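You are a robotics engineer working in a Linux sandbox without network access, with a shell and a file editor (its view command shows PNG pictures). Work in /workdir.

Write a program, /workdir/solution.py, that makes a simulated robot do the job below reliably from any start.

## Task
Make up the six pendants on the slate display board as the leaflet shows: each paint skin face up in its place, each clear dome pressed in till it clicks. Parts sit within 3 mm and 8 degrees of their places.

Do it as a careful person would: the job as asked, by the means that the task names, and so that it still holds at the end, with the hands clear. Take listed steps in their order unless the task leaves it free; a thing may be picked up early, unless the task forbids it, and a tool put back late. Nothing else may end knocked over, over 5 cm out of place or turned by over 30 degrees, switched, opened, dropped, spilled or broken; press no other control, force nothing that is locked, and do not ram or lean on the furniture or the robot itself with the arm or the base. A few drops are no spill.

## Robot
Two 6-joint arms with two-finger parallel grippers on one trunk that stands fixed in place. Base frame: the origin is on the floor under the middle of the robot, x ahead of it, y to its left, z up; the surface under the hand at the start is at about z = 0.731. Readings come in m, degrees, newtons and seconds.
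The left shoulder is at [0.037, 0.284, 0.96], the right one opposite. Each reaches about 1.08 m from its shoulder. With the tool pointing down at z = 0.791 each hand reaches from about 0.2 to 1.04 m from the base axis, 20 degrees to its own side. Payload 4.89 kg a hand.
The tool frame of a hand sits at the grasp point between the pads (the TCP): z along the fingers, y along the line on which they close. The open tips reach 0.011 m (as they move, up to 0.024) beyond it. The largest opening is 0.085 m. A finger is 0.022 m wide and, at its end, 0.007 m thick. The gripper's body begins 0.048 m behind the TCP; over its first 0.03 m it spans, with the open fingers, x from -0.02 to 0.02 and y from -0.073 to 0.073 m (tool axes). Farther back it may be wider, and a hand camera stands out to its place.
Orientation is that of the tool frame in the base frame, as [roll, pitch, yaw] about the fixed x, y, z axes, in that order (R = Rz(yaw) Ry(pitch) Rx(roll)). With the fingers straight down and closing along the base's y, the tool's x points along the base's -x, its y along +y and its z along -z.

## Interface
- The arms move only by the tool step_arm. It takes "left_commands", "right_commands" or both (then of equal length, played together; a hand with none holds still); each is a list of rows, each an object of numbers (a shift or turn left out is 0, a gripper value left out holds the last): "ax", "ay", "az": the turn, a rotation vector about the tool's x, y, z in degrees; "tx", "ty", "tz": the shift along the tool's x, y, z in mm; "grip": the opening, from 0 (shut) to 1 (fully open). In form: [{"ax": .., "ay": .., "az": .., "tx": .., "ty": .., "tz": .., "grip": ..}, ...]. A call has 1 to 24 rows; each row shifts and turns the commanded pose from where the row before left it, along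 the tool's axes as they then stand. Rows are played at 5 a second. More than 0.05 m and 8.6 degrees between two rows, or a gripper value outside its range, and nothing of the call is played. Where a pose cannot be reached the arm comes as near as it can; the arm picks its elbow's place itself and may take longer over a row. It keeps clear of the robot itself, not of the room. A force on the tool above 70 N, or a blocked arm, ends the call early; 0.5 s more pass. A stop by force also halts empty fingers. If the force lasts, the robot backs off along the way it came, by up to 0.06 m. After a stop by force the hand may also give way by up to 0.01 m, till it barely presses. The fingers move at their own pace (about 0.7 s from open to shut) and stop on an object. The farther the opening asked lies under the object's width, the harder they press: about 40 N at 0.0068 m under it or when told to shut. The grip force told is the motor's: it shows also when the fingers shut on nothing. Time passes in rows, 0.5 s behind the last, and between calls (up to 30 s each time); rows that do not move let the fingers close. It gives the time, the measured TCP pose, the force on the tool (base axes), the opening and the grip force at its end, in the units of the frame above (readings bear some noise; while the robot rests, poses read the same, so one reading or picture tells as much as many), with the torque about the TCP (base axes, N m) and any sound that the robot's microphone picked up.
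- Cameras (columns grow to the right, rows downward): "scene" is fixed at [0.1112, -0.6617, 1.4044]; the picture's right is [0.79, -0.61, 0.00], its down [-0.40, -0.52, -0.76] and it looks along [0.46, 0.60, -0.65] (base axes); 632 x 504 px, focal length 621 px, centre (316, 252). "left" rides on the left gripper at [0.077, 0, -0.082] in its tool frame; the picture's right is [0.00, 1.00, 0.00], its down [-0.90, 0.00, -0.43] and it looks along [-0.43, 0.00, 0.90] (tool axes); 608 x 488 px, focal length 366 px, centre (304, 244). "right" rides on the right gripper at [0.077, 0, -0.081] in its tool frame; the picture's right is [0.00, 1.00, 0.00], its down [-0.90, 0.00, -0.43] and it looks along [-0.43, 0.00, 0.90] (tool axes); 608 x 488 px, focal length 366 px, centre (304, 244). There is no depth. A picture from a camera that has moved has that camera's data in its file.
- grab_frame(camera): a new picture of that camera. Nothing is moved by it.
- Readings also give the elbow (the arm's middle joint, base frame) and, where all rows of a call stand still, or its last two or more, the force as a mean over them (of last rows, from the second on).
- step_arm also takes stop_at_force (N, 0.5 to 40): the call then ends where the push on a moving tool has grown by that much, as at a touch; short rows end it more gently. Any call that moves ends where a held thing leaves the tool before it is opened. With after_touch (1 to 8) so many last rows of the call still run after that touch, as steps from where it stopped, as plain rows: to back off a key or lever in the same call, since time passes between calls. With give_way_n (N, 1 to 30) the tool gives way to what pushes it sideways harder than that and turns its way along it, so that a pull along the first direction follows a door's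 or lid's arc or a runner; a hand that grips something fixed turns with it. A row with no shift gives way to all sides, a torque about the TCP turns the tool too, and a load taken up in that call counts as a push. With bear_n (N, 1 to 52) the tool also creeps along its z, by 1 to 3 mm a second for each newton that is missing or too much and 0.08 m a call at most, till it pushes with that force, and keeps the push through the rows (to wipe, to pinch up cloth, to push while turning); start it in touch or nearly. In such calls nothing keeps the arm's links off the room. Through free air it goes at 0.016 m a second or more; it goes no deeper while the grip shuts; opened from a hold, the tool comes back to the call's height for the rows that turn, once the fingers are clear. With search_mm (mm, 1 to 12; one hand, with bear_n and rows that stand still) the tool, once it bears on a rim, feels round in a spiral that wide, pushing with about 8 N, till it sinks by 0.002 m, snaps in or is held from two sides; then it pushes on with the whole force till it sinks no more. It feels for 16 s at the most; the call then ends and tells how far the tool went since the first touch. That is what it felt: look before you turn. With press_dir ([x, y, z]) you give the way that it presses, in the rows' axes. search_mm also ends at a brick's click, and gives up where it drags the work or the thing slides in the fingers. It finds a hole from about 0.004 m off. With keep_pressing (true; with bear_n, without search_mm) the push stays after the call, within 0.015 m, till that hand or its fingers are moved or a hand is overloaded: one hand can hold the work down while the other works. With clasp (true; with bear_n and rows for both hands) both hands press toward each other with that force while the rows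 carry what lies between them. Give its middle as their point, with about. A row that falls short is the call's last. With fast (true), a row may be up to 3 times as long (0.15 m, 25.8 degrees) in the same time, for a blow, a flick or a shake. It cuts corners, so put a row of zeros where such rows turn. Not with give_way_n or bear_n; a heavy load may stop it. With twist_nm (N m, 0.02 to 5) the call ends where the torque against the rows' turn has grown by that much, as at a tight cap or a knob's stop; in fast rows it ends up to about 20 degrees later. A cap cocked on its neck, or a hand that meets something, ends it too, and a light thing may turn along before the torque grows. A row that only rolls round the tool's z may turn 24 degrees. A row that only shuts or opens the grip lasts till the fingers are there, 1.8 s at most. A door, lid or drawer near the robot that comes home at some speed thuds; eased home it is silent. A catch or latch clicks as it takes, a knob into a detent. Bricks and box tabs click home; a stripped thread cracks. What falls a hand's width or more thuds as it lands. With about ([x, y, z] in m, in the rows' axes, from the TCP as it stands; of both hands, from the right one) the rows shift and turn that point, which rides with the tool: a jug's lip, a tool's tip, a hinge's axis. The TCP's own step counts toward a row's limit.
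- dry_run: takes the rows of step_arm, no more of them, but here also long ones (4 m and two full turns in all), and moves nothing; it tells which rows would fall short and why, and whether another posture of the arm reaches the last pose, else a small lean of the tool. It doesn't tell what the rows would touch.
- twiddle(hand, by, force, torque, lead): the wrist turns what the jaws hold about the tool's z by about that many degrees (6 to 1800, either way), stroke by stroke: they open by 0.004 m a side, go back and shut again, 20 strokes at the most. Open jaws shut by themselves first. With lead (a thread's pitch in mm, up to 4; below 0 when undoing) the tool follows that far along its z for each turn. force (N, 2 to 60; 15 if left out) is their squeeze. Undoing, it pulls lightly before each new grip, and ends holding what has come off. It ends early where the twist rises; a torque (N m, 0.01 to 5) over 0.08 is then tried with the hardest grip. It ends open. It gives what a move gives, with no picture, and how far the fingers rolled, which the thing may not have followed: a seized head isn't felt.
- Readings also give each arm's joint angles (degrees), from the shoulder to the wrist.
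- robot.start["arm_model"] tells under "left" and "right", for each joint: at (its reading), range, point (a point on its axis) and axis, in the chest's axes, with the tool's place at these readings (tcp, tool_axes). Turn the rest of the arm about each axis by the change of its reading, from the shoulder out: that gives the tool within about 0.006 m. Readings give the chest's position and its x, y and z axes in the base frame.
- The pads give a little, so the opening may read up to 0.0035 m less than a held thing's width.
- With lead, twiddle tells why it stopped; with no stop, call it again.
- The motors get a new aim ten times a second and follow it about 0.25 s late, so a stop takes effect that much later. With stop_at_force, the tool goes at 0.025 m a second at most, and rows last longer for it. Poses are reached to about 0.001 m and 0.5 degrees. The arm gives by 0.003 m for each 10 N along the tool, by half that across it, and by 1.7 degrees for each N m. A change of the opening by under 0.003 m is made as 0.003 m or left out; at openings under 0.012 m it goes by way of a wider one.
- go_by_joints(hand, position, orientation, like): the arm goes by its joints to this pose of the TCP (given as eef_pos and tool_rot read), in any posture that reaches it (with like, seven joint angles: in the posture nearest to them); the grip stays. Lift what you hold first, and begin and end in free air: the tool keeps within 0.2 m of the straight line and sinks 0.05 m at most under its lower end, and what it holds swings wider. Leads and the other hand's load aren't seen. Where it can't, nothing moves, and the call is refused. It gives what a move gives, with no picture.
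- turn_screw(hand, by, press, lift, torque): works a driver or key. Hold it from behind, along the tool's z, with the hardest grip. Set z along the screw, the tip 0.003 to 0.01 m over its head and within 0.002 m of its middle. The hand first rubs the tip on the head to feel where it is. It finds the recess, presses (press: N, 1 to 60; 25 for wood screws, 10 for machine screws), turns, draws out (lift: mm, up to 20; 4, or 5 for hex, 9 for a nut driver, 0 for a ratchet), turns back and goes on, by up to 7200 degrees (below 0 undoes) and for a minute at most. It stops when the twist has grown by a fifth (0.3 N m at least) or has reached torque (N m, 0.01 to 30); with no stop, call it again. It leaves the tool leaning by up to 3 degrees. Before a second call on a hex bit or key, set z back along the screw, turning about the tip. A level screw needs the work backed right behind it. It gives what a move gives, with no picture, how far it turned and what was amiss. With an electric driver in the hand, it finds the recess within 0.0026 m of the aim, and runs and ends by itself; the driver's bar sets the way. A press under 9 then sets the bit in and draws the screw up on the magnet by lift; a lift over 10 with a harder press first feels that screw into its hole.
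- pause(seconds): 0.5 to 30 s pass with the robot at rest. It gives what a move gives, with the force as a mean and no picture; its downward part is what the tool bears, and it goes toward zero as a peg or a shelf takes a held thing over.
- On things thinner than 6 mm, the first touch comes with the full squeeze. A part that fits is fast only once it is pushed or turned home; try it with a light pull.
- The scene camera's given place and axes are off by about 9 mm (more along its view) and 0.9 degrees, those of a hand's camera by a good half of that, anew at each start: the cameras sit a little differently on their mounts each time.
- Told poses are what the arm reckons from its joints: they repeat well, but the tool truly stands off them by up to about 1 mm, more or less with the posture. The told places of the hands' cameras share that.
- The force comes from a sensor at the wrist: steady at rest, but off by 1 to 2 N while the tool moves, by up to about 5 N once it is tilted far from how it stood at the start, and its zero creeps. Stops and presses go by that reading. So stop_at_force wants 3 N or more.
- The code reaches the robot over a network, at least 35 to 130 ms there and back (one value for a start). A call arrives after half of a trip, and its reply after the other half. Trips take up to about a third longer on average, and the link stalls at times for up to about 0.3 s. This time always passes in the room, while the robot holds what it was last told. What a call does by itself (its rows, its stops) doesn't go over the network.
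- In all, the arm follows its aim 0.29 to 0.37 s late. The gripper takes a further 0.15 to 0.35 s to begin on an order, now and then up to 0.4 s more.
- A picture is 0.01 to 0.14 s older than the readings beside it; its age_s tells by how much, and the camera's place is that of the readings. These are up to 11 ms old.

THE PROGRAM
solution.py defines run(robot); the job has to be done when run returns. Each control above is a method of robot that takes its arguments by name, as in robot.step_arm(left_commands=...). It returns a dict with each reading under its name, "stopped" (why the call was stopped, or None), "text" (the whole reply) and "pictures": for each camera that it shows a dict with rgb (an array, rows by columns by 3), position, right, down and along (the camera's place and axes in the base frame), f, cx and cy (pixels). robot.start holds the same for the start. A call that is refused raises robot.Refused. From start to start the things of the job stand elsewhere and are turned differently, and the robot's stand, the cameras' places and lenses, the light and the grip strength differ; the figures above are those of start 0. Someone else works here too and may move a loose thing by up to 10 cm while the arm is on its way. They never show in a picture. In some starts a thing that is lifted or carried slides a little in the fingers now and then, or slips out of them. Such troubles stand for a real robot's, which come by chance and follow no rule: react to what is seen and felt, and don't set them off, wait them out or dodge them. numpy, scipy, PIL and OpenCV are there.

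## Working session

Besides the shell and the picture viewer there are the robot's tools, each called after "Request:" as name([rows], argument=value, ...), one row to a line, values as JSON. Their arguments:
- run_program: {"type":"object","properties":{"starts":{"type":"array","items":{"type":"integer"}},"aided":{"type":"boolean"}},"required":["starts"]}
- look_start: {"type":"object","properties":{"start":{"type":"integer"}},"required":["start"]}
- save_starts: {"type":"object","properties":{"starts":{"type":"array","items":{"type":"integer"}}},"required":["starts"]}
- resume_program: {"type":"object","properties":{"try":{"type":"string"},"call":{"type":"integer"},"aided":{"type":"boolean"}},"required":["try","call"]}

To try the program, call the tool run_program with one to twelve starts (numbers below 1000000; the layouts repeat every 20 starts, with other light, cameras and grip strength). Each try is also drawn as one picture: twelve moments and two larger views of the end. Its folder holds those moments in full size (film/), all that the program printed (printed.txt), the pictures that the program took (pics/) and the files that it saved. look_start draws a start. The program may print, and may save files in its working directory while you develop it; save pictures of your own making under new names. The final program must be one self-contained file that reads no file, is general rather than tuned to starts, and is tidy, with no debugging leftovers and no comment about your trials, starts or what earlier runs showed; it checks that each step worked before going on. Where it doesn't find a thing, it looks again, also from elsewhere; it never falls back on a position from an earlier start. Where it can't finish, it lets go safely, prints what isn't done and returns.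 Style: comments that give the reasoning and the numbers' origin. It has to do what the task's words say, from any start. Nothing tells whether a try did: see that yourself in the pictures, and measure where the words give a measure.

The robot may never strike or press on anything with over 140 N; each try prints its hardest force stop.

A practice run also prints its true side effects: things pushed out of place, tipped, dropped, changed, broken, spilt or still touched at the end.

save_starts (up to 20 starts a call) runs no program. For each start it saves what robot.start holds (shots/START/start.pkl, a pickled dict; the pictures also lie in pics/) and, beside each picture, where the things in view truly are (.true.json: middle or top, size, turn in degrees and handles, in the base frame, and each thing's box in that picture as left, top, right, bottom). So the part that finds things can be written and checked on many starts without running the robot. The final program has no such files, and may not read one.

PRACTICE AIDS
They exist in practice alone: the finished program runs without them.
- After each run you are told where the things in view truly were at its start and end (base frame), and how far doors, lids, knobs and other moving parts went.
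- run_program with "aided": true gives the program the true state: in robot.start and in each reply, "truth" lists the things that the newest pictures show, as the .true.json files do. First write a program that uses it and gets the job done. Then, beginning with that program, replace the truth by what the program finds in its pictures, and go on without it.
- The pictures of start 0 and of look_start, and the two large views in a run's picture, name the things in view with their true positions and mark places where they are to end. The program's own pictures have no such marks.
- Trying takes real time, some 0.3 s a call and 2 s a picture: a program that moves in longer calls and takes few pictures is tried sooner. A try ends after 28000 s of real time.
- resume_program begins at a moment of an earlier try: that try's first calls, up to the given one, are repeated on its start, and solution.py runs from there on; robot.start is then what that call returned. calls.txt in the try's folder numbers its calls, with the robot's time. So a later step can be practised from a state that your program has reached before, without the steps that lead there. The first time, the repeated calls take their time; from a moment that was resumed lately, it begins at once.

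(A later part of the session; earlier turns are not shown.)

```bash
cd /workdir; sed -n 331,640p src/p5.py; cat src/dbg.py src/x_drop.py
```

```text
    def examine(self, transfer):
        """Measure the part that is to be taken, and take note of what lies round it."""
        part, table = transfer.part, self.table
        self.missed = part.middle
        views = self.measure(part, yaw_of(part.pose @ transfer.grasp))
        if part not in table.things:
            self.look(self.missed, 330)
            raise Trouble("the part is no longer where it was seen")
        table.spot(views[0], large=not (part.shape.round and part.level), keep=part)
        if part.shape is SKIN:
            self.orient(part, least_glare(views, part.pose))

    def orient(self, skin, view):
        """Give a skin's pose the turn of its marbling. On the rest, that stands as in the
        leaflet; anywhere else, it is compared with how it looked there."""
        rests = self.table.all(REST)
        posted = skin.level and abs(skin.pose[2, 3] - self.table.z - POST.height) < 0.1
        if posted or skin.colour not in self.patterns:
            yaw = yaw_of(rests[0].pose) if rests else yaw_of(self.table.frame) - 90
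            skin.pose = skin.pose @ flat(0, 0, 0, yaw - yaw_of(skin.pose))
            self.patterns[skin.colour] = pattern_of(view, skin.pose)
        else:
            likeness = (pattern_of(view, skin.pose) * self.patterns[skin.colour].conj()).sum(axis=0)
            skin.pose = skin.pose @ flat(0, 0, 0, np.argmax(np.fft.irfft(likeness, 360)))

    def pick(self, transfer):
        arm, part, shape = self.arm, transfer.part, transfer.part.shape
        goal = part.pose @ transfer.grasp
        tips = apply(goal, [(x, 0, tip_of(shape.width)) for x in (-10, 10)])
        above = apply(part.pose, shape.hull)[:, 2].max() - tips[:, 2].min() + 6
        arm.travel(raised(goal, above + 32), OPEN)
        arm.grip(transfer.opening)
        arm.arrive(raised(goal, above), 2)
        if not part.overturned:  # from so steep a lean the camera would add nothing
            where, score = fit([arm.picture()], shape.edges, part.pose, LYING, 6)
            if score < 0.33:
                part.spread = 45
                raise Trouble("the part is not under the fingers")
            part.pose, goal = where, where @ transfer.grasp
        if apart(goal, arm.pose) > 0.8:
            arm.arrive(raised(goal, above), 0.7)
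        arm.lower(above, 3)
        if arm.pose[2, 3] - goal[2, 3] > 2:
            raise Trouble("the fingers met something on the way down")
        arm.grip(shape.width - SQUEEZE[shape])
        arm.held, arm.in_hand = part, inv(arm.pose) @ part.pose
        if not arm.holding():
            arm.let_go()
            raise Trouble("the fingers did not close on the part")
        arm.in_hand[1, 3] -= apply(arm.in_hand, shape.middle)[1]  # the pads have centred it
        if not part.overturned:
            where, score = fit([arm.picture()], shape.edges, arm.pose @ arm.in_hand,
                               np.array([2, 1, 0.1, 0.2, 0.2, 3]), 3)
            if score > 0.42:
                arm.in_hand = inv(arm.pose) @ where
        self.first_hold = arm.in_hand
        arm.rise(CARRY + 15 * part.overturned)

    def check_hold(self):
        """Measure how the part sits in the fingers, where its weight may have drawn it down.
        Returns the view with the part masked, for measuring what is below."""
        arm, part, view = self.arm, self.arm.held, self.arm.picture()
        leeway = np.array([0.3, 0.3, 2, 1, 1, 0.5] if part.shape.round else [1, 0.5, 2, 1, 6, 0.5])
        where, score = max((fit([view], part.shape.edges, raised(arm.pose @ self.first_hold, -drop),
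                                leeway, 0) for drop in (0, 1.5, 3, 4.5, 6)), key=SCORE)
        if score > 0.42:
            arm.in_hand = inv(arm.pose) @ where
            arm.in_hand[2, 3] = max(arm.in_hand[2, 3], self.first_hold[2, 3])
        part.pose = arm.pose @ arm.in_hand
        return view.without([part])

    # -- putting it down

    def carry(self, place, aside=0):
        """Bring the held part over a place, or so far beside it toward the camera's side."""
        arm, shape = self.arm, self.arm.held.shape
        for share in (1, 0.5, 0):
            goal = place @ inv(arm.in_hand)
            goal[:2, 3] += share * aside * unit(goal[:2, 0])
            goal[2, 3] += self.table.z + CARRY - BITE[shape] - shape.bottom(place)
            if arm.room([goal])[0] > 0:
                break
        arm.travel(goal)
        arm.follow([goal])

    def lay_down(self, place):
        """Set the held part on the bare table."""
        arm, part = self.arm, self.arm.held
        self.carry(place)
        self.check_hold()
        self.carry(place)
        height = (place @ inv(arm.in_hand))[2, 3]
        arm.lower(arm.aim[2, 3] - height + 2, 3)
        if arm.pose[2, 3] > height + 11:  # more than a loop that points down can make
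            self.table.avoid(place[:3, 3])
            raise Trouble("something lies on the spot")
        arm.let_go()
        part.pose = flat(*place[:2, 3], self.table.z, yaw_of(place))
        part.level, part.spread = tilt_of(place) < 5, 22 + min(40, int(tilt_of(place) / 2))
        arm.rise(CARRY)

    def locate_holder(self, seat, views):
        """Measure what the seat is part of; says whether it is where it should be."""
        holder = seat.holder
        edges, others = holder.shape.edges, []
        if holder.shape is BEZEL:
            edges = BEZEL.outline  # the rest is hidden by pocket and skin
        else:
            others = [other.part for other in self.seats if other.part and other.holder is holder]
        views = [view.without(others) for view in views]
        where, score = max((fit(views, edges, holder.pose, LYING, slide) for slide in (0, 7)), key=SCORE)
        if score > 0.5:
            yaw = seat.yaw if holder.shape is BEZEL else yaw_of(where)
            holder.pose = flat(*where[:2, 3], holder.pose[2, 3], yaw)
        return score > 0.5

    def insert(self, seat, choice):
        """Lower the held part into its seat and let go."""
        arm, shape = self.arm, seat.shape
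        # From a little aside, the camera sees past a round part, or to the end of a recess.
        self.carry(seat.choices()[choice], -32 if shape.round else 45)
        if not self.locate_holder(seat, [self.check_hold()]):
            raise Trouble(f"the {seat.holder.shape.name} is not where it was")
        self.carry(seat.choices()[choice])
        depth = min(seat.depth, BITE[shape])  # by then the part or the fingers have come down

        def probe(shift):
            """Lower the part so far off the seat's middle; returns how deep it gets."""
            goal = seat.choices()[choice] @ inv(arm.in_hand) @ pose((*shift, 0))
            arm.arrive(raised(goal, seat.depth + 8))
            arm.lower(8 + depth + 1.5)
            sunk = seat.holder.top - (arm.pose @ arm.in_hand)[2, 3]
            if sunk < -5:
                raise Trouble("something lies on the seat")
            return sunk

        # Seats have 0.6 mm of play or more, so probes 1 mm apart cannot all miss.
        depths = {}
        for shift in ((0, 0), (1, 0), (-1, 0), (0, 1), (0, -1), (2, 0), (-2, 0)):
            depths[shift] = probe(shift)
            # A part that has slid down unseen seems to stop short, but less so in its seat.
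            if depths[shift] - min(0, *depths.values()) > depth - 1.4 or shape is SKIN:
                break
        else:
            probe(max(depths, key=lambda shift: depths[shift] - 0.5 * norm(shift)))
        arm.let_go()
        arm.rise(CARRY)

    def sits(self, seat, part):
        """Look whether a part is in its seat, well within 3 mm and 8 degrees."""
        views = self.arm.look_twice(seat.pose[:3, 3], 190 if part.shape.round else 290, 35)
        if not self.table.locate(views, part):
            return False
        self.locate_holder(seat, [view.without([] if part.shape is SKIN else [part]) for view in views])
        error = offset(seat.pose @ pose(part.shape.middle), part.pose @ pose(part.shape.middle))
        if part.shape is SKIN:
            self.orient(part, least_glare(views, part.pose))
            error[3:] = 0  # the shiny wall blurs its tilt, but so low down it must lie flat
        return norm(error[:2]) < 1.8 and error[2] < (1.8 if part.shape.round else 3) and norm(error[3:]) < 6

    def gather(self, seat):
        """Push a skin or dome that hangs on the rim into the mouth: the fingers close on
        the bezel's axis just above the rim, from two directions."""
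        narrow, wide = seat.shape.width + 0.6, 62
        point = apply(seat.holder.pose, (0, 0, BEZEL.height + 0.8 + tip_of(narrow) - tip_of(wide)))
        for yaw in (seat.yaw + 45, seat.yaw - 45):
            arm = self.stand_over(point, (yaw, yaw + 180), wide)
            if not arm.lower(10, 2):
                arm.grip(narrow)
                arm.grip(narrow + 10)
            arm.rise(CARRY)

    def press(self, seat):
        """Press a dome home with the shut fingertips; says whether it clicked."""
        home = apply(seat.pose, (0, 0, DOME.height))
        arm = self.stand_over(home, yaw_of(self.arm.aim) + np.arange(0, 360, 30), 0)
        # In the mouth a dome stands 1.5 mm proud; on the rim it would be 4.7.
        if arm.lower(12) and arm.pose[2, 3] - tip_of(0) - home[2] < 3.2:
            for force in (14, 26, 38, 52):  # push fits take up to 45 N
                if force > 14 and "snap" in arm.heard:
                    break
                arm.play([arm.aim] * 6, bear_n=force)
            # The arm has yielded by about 0.5 mm for each newton, which is taken back first.
            arm.play(between(arm.aim, raised(arm.aim, 36), stride=12) + [raised(arm.aim, 36)])
        arm.rise(CARRY)
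        return "snap" in arm.heard + arm.other.heard

    def accept(self, seat, part):
        """Note that a part sits in its seat."""
        x, y = (part.pose if seat.shape in (STRIP, BEZEL) else seat.pose)[:2, 3]
        part.pose = flat(x, y, seat.pose[2, 3], yaw_of(part.pose))
        seat.part, part.seated, part.level = part, True, True
        self.arm.heard = self.arm.other.heard = ""
        self.table.things = [part] + [thing for thing in self.table.things
                                      if thing.shape is not part.shape or apart(thing.pose, part.pose) > 12]

    def secure(self, seat, part):
        """See to it that a part which has come down on its seat sits in it; says whether it does."""
        for second in (False, True) if seat.holder.shape is BEZEL else (False,):
            if second:
                self.gather(seat)
            if self.press(seat) if seat.shape is DOME else self.sits(seat, part):
                self.accept(seat, part)
                return True
        return False

    # -- the loop

    def fill(self, seat):
        """One round for a seat: fetch a part and put it in, or at least nearer."""
        part = self.part = self.find(seat)
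        transfer = self.direct(part, seat)
        for _ in range(3):
            self.use(transfer.arm)
            self.examine(transfer)
            if apart(part.pose, seat.pose) < 12 and self.secure(seat, part):
                return
            transfer, final = self.plan(part, seat)
            if transfer is None:
                self.drag(part)
                return
            if transfer.arm is self.arm:
                break
        self.use(transfer.arm)
        self.pick(transfer)
        if not final:
            self.lay_down(transfer.place)
            return
        self.insert(seat, transfer.choice)
        if not self.secure(seat, part):
            part.level = False
            raise Trouble("the part does not sit in its seat")

    def empty_hand(self):
        """Lay the held part on the nearest free spot; failing that, on whatever is below."""
        arm, part = self.arm, self.arm.held
        for _ in range(3):
            held = arm.pose @ arm.in_hand
            places = [pose(spot - (*held[:2, 3], part.shape.bottom(held))) @ held
                      for spot in self.table.free_spots(part)]
            places = [place for place in places if arm.room([place @ inv(arm.in_hand)])[0] > 20]
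            if arm.held and places:
                self.attempt(self.lay_down, min(places, key=lambda place: apart(place, arm.pose)))
                arm.rise(CARRY)
        if arm.held:
            arm.lower(CARRY + 20, 3)
            arm.let_go()
            part.level, part.spread = False, 45
            arm.rise(CARRY)

    def recover(self, seat):
        """After trouble, empty the hand safely and take a fresh look at the work."""
        arm, part = self.arm, self.part
        arm.rise(CARRY)
        if arm.held:
            self.empty_hand()
            self.look(self.board.part.middle, 350)
            self.follow_board()
            empty = not any(other.part for other in self.seats if other.parent is seat.parent)
            if empty and seat.parent.parent and not self.sits(seat.parent, seat.holder):
                seat.holder.seated, seat.holder.spread, seat.parent.part = False, 80, None
        elif part and part.spread > 45 and apart(part.pose, seat.pose) < 25:
            self.secure(seat, part)  # it may have fallen right into its seat
        # A dome that has fallen into the mouth cannot be seen there, only felt.
        if seat.shape is DOME and not seat.part and self.press(seat):
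            self.accept(seat, Thing(DOME, seat.pose))

    def follow_board(self):
        """What sits on the board goes along if that is moved."""
        for seat in self.seats:
            if seat.part and apart(seat.part.pose, seat.pose) > 3:
                seat.part.pose = seat.pose

    def next_seat(self):
        """The first open seat in the leaflet's order that has all its parts under it."""
        for index, seat in enumerate(self.seats):
            under = [other for other in self.seats[:index] if other.shape is SKIN and other.parent is seat.parent]
            if not seat.part and seat.tries < self.TRIES and all(other.part for other in under + [seat.parent]):
                return seat
        return None

    def attempt(self, step, *arguments):
        """Run a step; says whether it went through."""
        try:
            step(*arguments)
        except (Trouble, self.robot.Refused) as trouble:
            print("Trouble:", trouble)
            return False
        return True

    def work(self):
        if any(self.attempt(self.survey) for _ in range(2)):
            self.missed = self.board.part.pose[:3, 3]
            while seat := self.next_seat():
                seat.tries, self.part = seat.tries + 1, None
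                if not self.attempt(self.fill, seat):
                    if self.part:
                        self.part.failures.append(self.arm)
                    any(self.attempt(self.recover, seat) for _ in range(3))
                self.follow_board()
        self.attempt(self.arm.rise, 150)
        missing = [seat.name for seat in self.seats if not seat.part]
        print("Not done: " + ", ".join(missing) if missing else "All six pendants are made up.")


def run(robot):
    Job(robot).work()


import pickle,time,sys,traceback
LOG=open('log.txt','w');SH=[];ST={'t':0,'t0':time.time()}
def log(*a): print('%6.1f'%ST['t'],*a,file=LOG,flush=True)
np.set_printoptions(precision=2,suppress=True,linewidth=220)
def P(w): return '(%.1f %.1f %.1f y%.1f t%.1f)'%(*w[:3,3],yaw_of(w),tilt_of(w))
def pic(self):
    r=self.robot.grab_frame(camera=self.name);p=r["pictures"][self.name];ST['truth']=r.get('truth') or []
    d=dict(p,hand=self.name,tcp=(self.pose[:3,3]/1000,self.pose[:3,:3]),width=self.opening/1000,cal=offset(np.eye(4),self.mount_error),calibrated=self.calibrated,truth=r.get('truth'),z=self.table.z,
           things=[(t.shape.name,t.pose.copy(),t.colour,t.seated) for t in self.table.things],held=self.held and (self.held.shape.name,self.in_hand.copy()),
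           frame=(self.table.frame,self.table.low,self.table.high,self.table.leaflets))
    d['why']='/'.join(f.name for f in traceback.extract_stack()[-7:-1] if f.name not in('w','attempt','work','look_at','look_from','<genexpr>'))
    with open('shots.pkl','ab') as f: pickle.dump(d,f)
    SH.append(0);v=View(p,self);v.idx=len(SH)-1
    return v
Arm.picture=pic
def near(w,name):
    o=[]
    for t in ST.get('truth',[]):
        if 'centre' in t and name in t['name']:
            c=np.array(t['centre'])*1000
            if name=='bezel': c=c-apply(flat(0,0,0,t['yaw']),(0,4.8,0))
            if norm(c[:2]-w[:2,3])<20: o.append('TRUE d(%.1f %.1f) foot%.0f y%d t%d'%(*(w[:2,3]-c[:2]),t['foot_top_z'][0]*1000,t['yaw'],t['tilt']))
    return ' '.join(o)
def wrap(cls,name,post):
    f=getattr(cls,name)
    def w(*a,**k):
        r=f(*a,**k);m=post(r,*a,**k)
        if m: log(name,m)
        return r
    setattr(cls,name,w)
_fit=fit;FITS=[]
def fit(*a,**k):
    r=_fit(*a,**k);FITS.append(r);del FITS[:-40];return r
def rd(r,s,rep):
    ST['t']=rep['time'];ST['F']=rep[s.name+'_ft_force']
    st=rep.get('stopped')
    if rep.get('heard') or (st and 'as was asked' not in st): return '%s %s F%s'%(rep.get('heard'),st,ST['F'])
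wrap(Arm,'read',rd)
wrap(Arm,'calibrate',lambda r,s,t:'%s %s on %s %s %s'%(s.name,offset(np.eye(4),s.mount_error),t.shape.name,P(t.pose),near(t.pose,t.shape.name)))
wrap(Arm,'lower',lambda r,s,*a:'touch %s tips %.1f'%(r,apply(s.pose,(0,0,tip_of(s.opening)))[2]-s.table.z)+(' foot %.1f'%((s.pose@s.in_hand)[2,3]-s.table.z) if s.held else ''))
wrap(Job,'survey',lambda r,s:'z %.1f '%s.table.z+' '.join('%s(%d,%d)'%(t.colour or t.shape.name,*t.pose[:2,3]) for t in s.table.things))
wrap(Job,'find',lambda r,s,seat:'=== %s try %d #%d %s'%(seat.name,seat.tries,len(SH),P(r.pose)))
wrap(Job,'examine',lambda r,s,t:'#%d %s level %s %s'%(len(SH)-1,P(t.part.pose),t.part.level,near(t.part.pose,t.part.shape.name)))
_pick=Job.pick
def pick(s,t,*a):
    log('pick',t.arm.name,'cost %.1f open %.0f tool'%(t.cost,t.opening),P(t.part.pose@t.grasp),'->',P(t.place@t.grasp))
    FITS.clear()
    try: return _pick(s,t,*a)
    finally: log('picked #%d'%(len(SH)-1),' '.join('%s %.2f'%(P(f[0]),f[1]) for f in FITS),FITS and near(FITS[-1][0],t.part.shape.name))
Job.pick=pick
_ch=Job.check_hold
def ch(s,*a):
    b=s.arm.in_hand.copy();FITS.clear();r=_ch(s,*a);h=s.arm.in_hand
    log('hold #%d w%.1f'%(r.idx,s.arm.opening),'at',h[:3,3],'d',h[:3,3]-b[:3,3],'rot',b[:3,:3]@offset(b,h)[3:],'sc %.2f %.2f'%(FITS[0][1],max(f[1] for f in FITS)));return r
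Job.check_hold=ch
wrap(Job,'locate_holder',lambda r,s,seat,v:'#%d %s %.2f %s'%(v[0].idx,P(FITS[-1][0]),FITS[-1][1],near(FITS[-1][0],seat.holder.shape.name)))
wrap(Job,'sits',lambda r,s,seat,p:'%s #%d %s %.2f %s'%(r,len(SH)-1,offset(seat.pose,p.pose),0,near(p.pose,p.shape.name)))
wrap(Job,'press',lambda r,s,seat:str(r))
wrap(Job,'drag',lambda r,s,p:'DRAGGED '+P(p.pose))
_loc=Table.locate
def loc(s,v,p):
    m='LOC%d '%len(v)+'%s %d %d %.0f %.0f %.0f %s %d'%(p.shape.name,v[0].idx,v[1].idx,*p.middle[:2],yaw_of(p.pose),p.colour,p.spread);sp=p.spread
    r=_loc(s,v,p)
    if sp>22 or not r or not p.level and tilt_of(p.pose)>5: log(m,r)
    return r
Table.locate=loc
wrap(Job,'gather',lambda r,s,seat:'GATHERED')
wrap(Job,'lay_down',lambda r,s,p:'LAID '+P(p))
_fo=Arm.follow
def fo(s,path,*a):
    try: return _fo(s,path,*a)
    except Trouble as e:
        if 'short' in str(e): log('SHORT',s.name,P(path[-1]),'got',P(s.pose),offset(path[-1],s.pose),ST['F'],'room %.0f reach %.0f'%(s.room(path).min(),s.posture(np.array(path))[2].min()),'/'.join(f.name for f in traceback.extract_stack()[-6:-1]))
        raise
Arm.follow=fo
_print=print
def print(*a,**k):
    if 'file' not in k:
        log('PRINT #%d'%len(SH),*a)
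        if a[0]=='Trouble:': return
    _print(*a,**k)
def run(robot):
    try: Job(robot).work()
    except BaseException: log(traceback.format_exc());raise
    finally: log('END real %.0f cpu %.0f pics %d'%(time.time()-ST['t0'],time.process_time(),len(SH)))

import random
_init=Job.__init__
def init(self,robot):
    _init(self,robot);step=robot.step_arm;rnd=random.Random(int(1e5*robot.start['left_eef_pos'][0])+int(robot.start['pictures']['left']['rgb'].sum()));left={}
    class R:
        def __getattr__(s,n): return getattr(robot,n)
        def step_arm(s,**k):
            arm=self.arm;key=arm.name+'_commands'
            if arm.held and list(k)==[key] and len(k[key])>2:
                p=arm.aim;rows=k[key]
                for i,r in enumerate(rows):
                    p=nudged(p,np.array([r[a] for a in('tx','ty','tz','ax','ay','az')]))
                    d=np.hypot(r['tx'],r['ty']);over=self.board.part.beside(p[None,:3,3])[0]<10
                    if d>8 and rnd.random()<(DROP if over else DROP/4) and left.get(id(arm.held),0)<1:
                        left[id(arm.held)]=left.get(id(arm.held),0)+1
                        rows=rows[:i+3];rows[i]['grip']=(arm.held.shape.width+7)/85
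                        log('INJECT',arm.held.shape.name)
                        rep=step(**{key:rows+[{'tx':0}]*2});rep['stopped']='injected';return rep
            return step(**k)
    self.arm.robot=self.arm.other.robot=R()
Job.__init__=init
DROP=0.12
```

```bash
cd /workdir; awk 'length>100{print FILENAME":"FNR": "length}' src/p[1-5].py | wc -l; awk 'length>100{print FILENAME":"FNR":"$0}' src/p[1-5].py; cat dev/ed.py dev/lint.py; cat dev/ev.sh
```

```text
47
src/p1.py:113:    return np.reshape([(*(side * aside[:2]), z, 0, 0, 1, *eye) for side in (-1, 1) for z in heights],
src/p1.py:131:    cap = np.c_[axes * unit(axes * normals) + (0, 0, 8), np.cross(sight, normals), sight + 0 * normals]
src/p1.py:136:                 circle(16 if eye[2] > 0 else 17, 0, facing, arc=(outer + 110, outer + 250), count=16)]
src/p1.py:188:    [line((-88, 29), (-88, -29), 14), line((-88, -29), (88, -29), 14), line((88, -29), (88, 29), 14)]
src/p2.py:78:        other.clear = self.clear & cv2.erode(mask, np.ones((5, 5) if edges_only else (7, 7), np.uint8))
src/p2.py:158:        self.weights = (crest * merit)[rows, best] * np.exp(-0.5 * ((found - expected) / window) ** 2)
src/p2.py:228:    cells = np.clip(np.round((edges[:, :3] - pivot) @ flatten / cell), -half, half).astype(int) + half
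src/p3.py:63:    have much the same outline, but a bezel's face is hollow, a skin's marbled, and a dome's glints."""
src/p3.py:164:            face = (z * LEAFLET_DEPTH - x * LEAFLET_HEIGHT) / np.hypot(LEAFLET_DEPTH, LEAFLET_HEIGHT)
src/p3.py:189:        charted = ndimage.map_coordinates(self.bare, cells, order=0) + 15  # less the charts' parallax
src/p3.py:190:        return np.min([charted] + [thing.beside(points) for thing in self.things if thing is not part],
src/p3.py:215:        heights = [self.z + POST.height for thing in beneath if (shape, thing.shape) == (SKIN, REST)]
src/p3.py:249:            return not sunken and all(norm(thing.middle - middle) > 13 and thing.distance(middle) > 0
src/p3.py:261:                         self.z + np.arange(-5, 48, 2.5 * cell), turns[::1 + len(turns) // 200], cell)
src/p3.py:273:                starts.sort(key=lambda at: -sum(Trace(view, edges, at, 1, 6).score for view in views))
src/p3.py:286:            possible = vacant(where, 9 if tilt_of(where) < 50 else 6.5) and (paint or shape is not SKIN)
src/p3.py:296:            if part.level and twin is not part and not twin.seated and twin.distance(part.middle) < 0:
src/p3.py:305:            groups = [(level, LEVEL), ([turn @ pose(turn=(roll, pitch, 0)) for roll in range(-36, 37, 12)
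src/p3.py:324:            clear = all(thing is part or abs(thing.beside(part.middle)) > 18 for thing in self.things)
src/p3.py:326:            slack *= shape is not DOME or all(strip.beside(part.middle) > 0 for strip in self.all(STRIP))
src/p3.py:352:        return search([view], outline, place, height, [z], [flat(0, 0, 0, yaw) for yaw in yaws], cell)
src/p3.py:370:                sure = {REST: wooden and score > 0.75, MAT: dark and score > 0.8}.get(shape, score > 0.7)
src/p3.py:410:            if (any(norm(np.cross(other - point, unit(view.eye - point))) < gap for other, gap in taken)
src/p4.py:56:        self.pose = pose(1000 * np.array(reply[self.name + "_eef_pos"]), turn.as_rotvec(degrees=True))
src/p4.py:71:        heading = np.arctan2(y, x) + self.side * np.arcsin(np.minimum(1, self.ASIDE / np.hypot(x, y)))
src/p4.py:81:        elbow = self.base + self.UPPER * (np.cos(lift)[:, None] * ahead + np.sin(lift)[:, None] * up)
src/p4.py:98:        centres = np.hstack([carried(tools, hand[:, :3]), np.stack([at for at, _ in links], axis=1)])
src/p4.py:108:        others, sizes, _, _ = self.other.posture((self.other.bay if alone else self.other.pose)[None])
src/p4.py:117:        places = [np.r_[self.base[:2] + radius * flat(0, 0, 0, self.side * angle)[:2, 0], height + lift]
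src/p4.py:215:        """The possible poses of the upright hand, in these turns, with the tips 10 mm over a point."""
src/p4.py:230:        return [flat(*self.base[:2], self.table.z + 330, self.side * angle) @ flat(440, 0, 0, yaw) @ DOWN
src/p4.py:251:        options = sorted(itertools.product(range(-180, 180, 15), (-30, -15, 0, 12, 25, 40), (1, 1.3)),
src/p4.py:276:            goals = goals[np.argsort(np.maximum(likeness, np.cos(np.radians(angle - 5))), kind="stable")]
src/p4.py:310:            guesses = search([view], shape.outline, guess[:3, 3], 40, guess[2, 3] + np.arange(-21, 22, 3),
src/p4.py:312:            where, score = max((fit([view], shape.edges, start, FREE) for start in [guess] + guesses[:3]),
src/p5.py:46:        return [self.pose @ flat(0, 0, 0, yaw) for yaw in range(0, 360, 30 if self.shape is DOME else 360)]
src/p5.py:204:            anchors.sort(key=lambda thing: max(200, abs(norm(thing.pose[:2, 3] - arm.base[:2]) - 600)))
src/p5.py:227:                pending.sort(key=lambda at: norm((at - centre)[:2]) + norm((at - arm.aim[:3, 3])[:2]))
src/p5.py:280:        spots = spots[np.argsort(norm(spots - front, axis=1) + 0.7 * norm(spots - part.middle, axis=1)
src/p5.py:303:        hindrances = [thing for thing in self.table.neighbours(part) if thing.top > hull[:, 2].min() + 2]
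src/p5.py:442:        where, score = max((fit(views, edges, holder.pose, LYING, slide) for slide in (0, 7)), key=SCORE)
src/p5.py:485:        self.locate_holder(seat, [view.without([] if part.shape is SKIN else [part]) for view in views])
src/p5.py:490:        return norm(error[:2]) < 1.8 and error[2] < (1.8 if part.shape.round else 3) and norm(error[3:]) < 6
src/p5.py:526:                                      if thing.shape is not part.shape or apart(thing.pose, part.pose) > 12]
src/p5.py:529:        """See to it that a part which has come down on its seat sits in it; says whether it does."""
src/p5.py:608:            under = [other for other in self.seats[:index] if other.shape is SKIN and other.parent is seat.parent]
src/p5.py:609:            if not seat.part and seat.tries < self.TRIES and all(other.part for other in under + [seat.parent]):
def sub(f,a,b):
    f='/workdir/src/'+f+'.py';s=open(f).read();assert s.count(a)==1,(f,s.count(a),a);open(f,'w').write(s.replace(a,b))
def cut(f,a,b,new=''):
    f='/workdir/src/'+f+'.py';s=open(f).read();assert s.count(a)==1,(f,s.count(a),a);i=s.index(a);j=s.index(b,i);open(f,'w').write(s[:i]+new+s[j:])
import ast,sys,builtins,re
src=open('/workdir/solution.py').read();t=ast.parse(src)
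cls={}
for c in [n for n in t.body if isinstance(n,ast.ClassDef)]:
    d={n.name for n in c.body if isinstance(n,ast.FunctionDef)}|{x.id for n in c.body if isinstance(n,ast.Assign) for y in n.targets for x in ast.walk(y) if isinstance(x,ast.Name)}
    d|={n.attr for n in ast.walk(c) if isinstance(n,ast.Attribute) and isinstance(n.ctx,ast.Store)};cls[c.name]=d
    for n in ast.walk(c):
        if isinstance(n,ast.Attribute) and isinstance(n.value,ast.Name) and n.value.id=='self' and n.attr not in d and n.attr[:2]!='__': print(c.name,n.lineno,n.attr)
M=dict(arm='Arm',table='Table',part='Thing',thing='Thing',holder='Thing',seat='Seat',view='View',shape='Shape',transfer='Transfer')
used=set()
for n in ast.walk(t):
    if isinstance(n,ast.Attribute):
        used.add(n.attr);b=getattr(n.value,'id',getattr(n.value,'attr',None))
        if b in M and n.attr not in cls[M[b]]: print(n.lineno,b,n.attr)
names={n.id for n in ast.walk(t) if isinstance(n,ast.Name) and isinstance(n.ctx,ast.Store)}|{n.name for n in ast.walk(t) if isinstance(n,(ast.FunctionDef,ast.ClassDef,ast.ExceptHandler))}|{n.arg for n in ast.walk(t) if isinstance(n,ast.arg)}|{(n.asname or n.name) for n in ast.walk(t) if isinstance(n,ast.alias)}
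loads={n.id for n in ast.walk(t) if isinstance(n,ast.Name) and isinstance(n.ctx,ast.Load)}
print('undefined',loads-names-set(dir(builtins)),'unused',names-loads-used-{'_','run','__init__',None})
#!/bin/bash
for d in /workdir/runs/$1*; do echo == $(basename $d); awk '/LOC/{l=1;if($NF=="False")print;next} /examine/&&l{print} {l=0} /INJECT|PRINT|LAID|DRAG|END|GATHER|Traceback|Error/{print}' $d/log.txt | cut -c1-${2:-120} | head -${3:-70}; done
```

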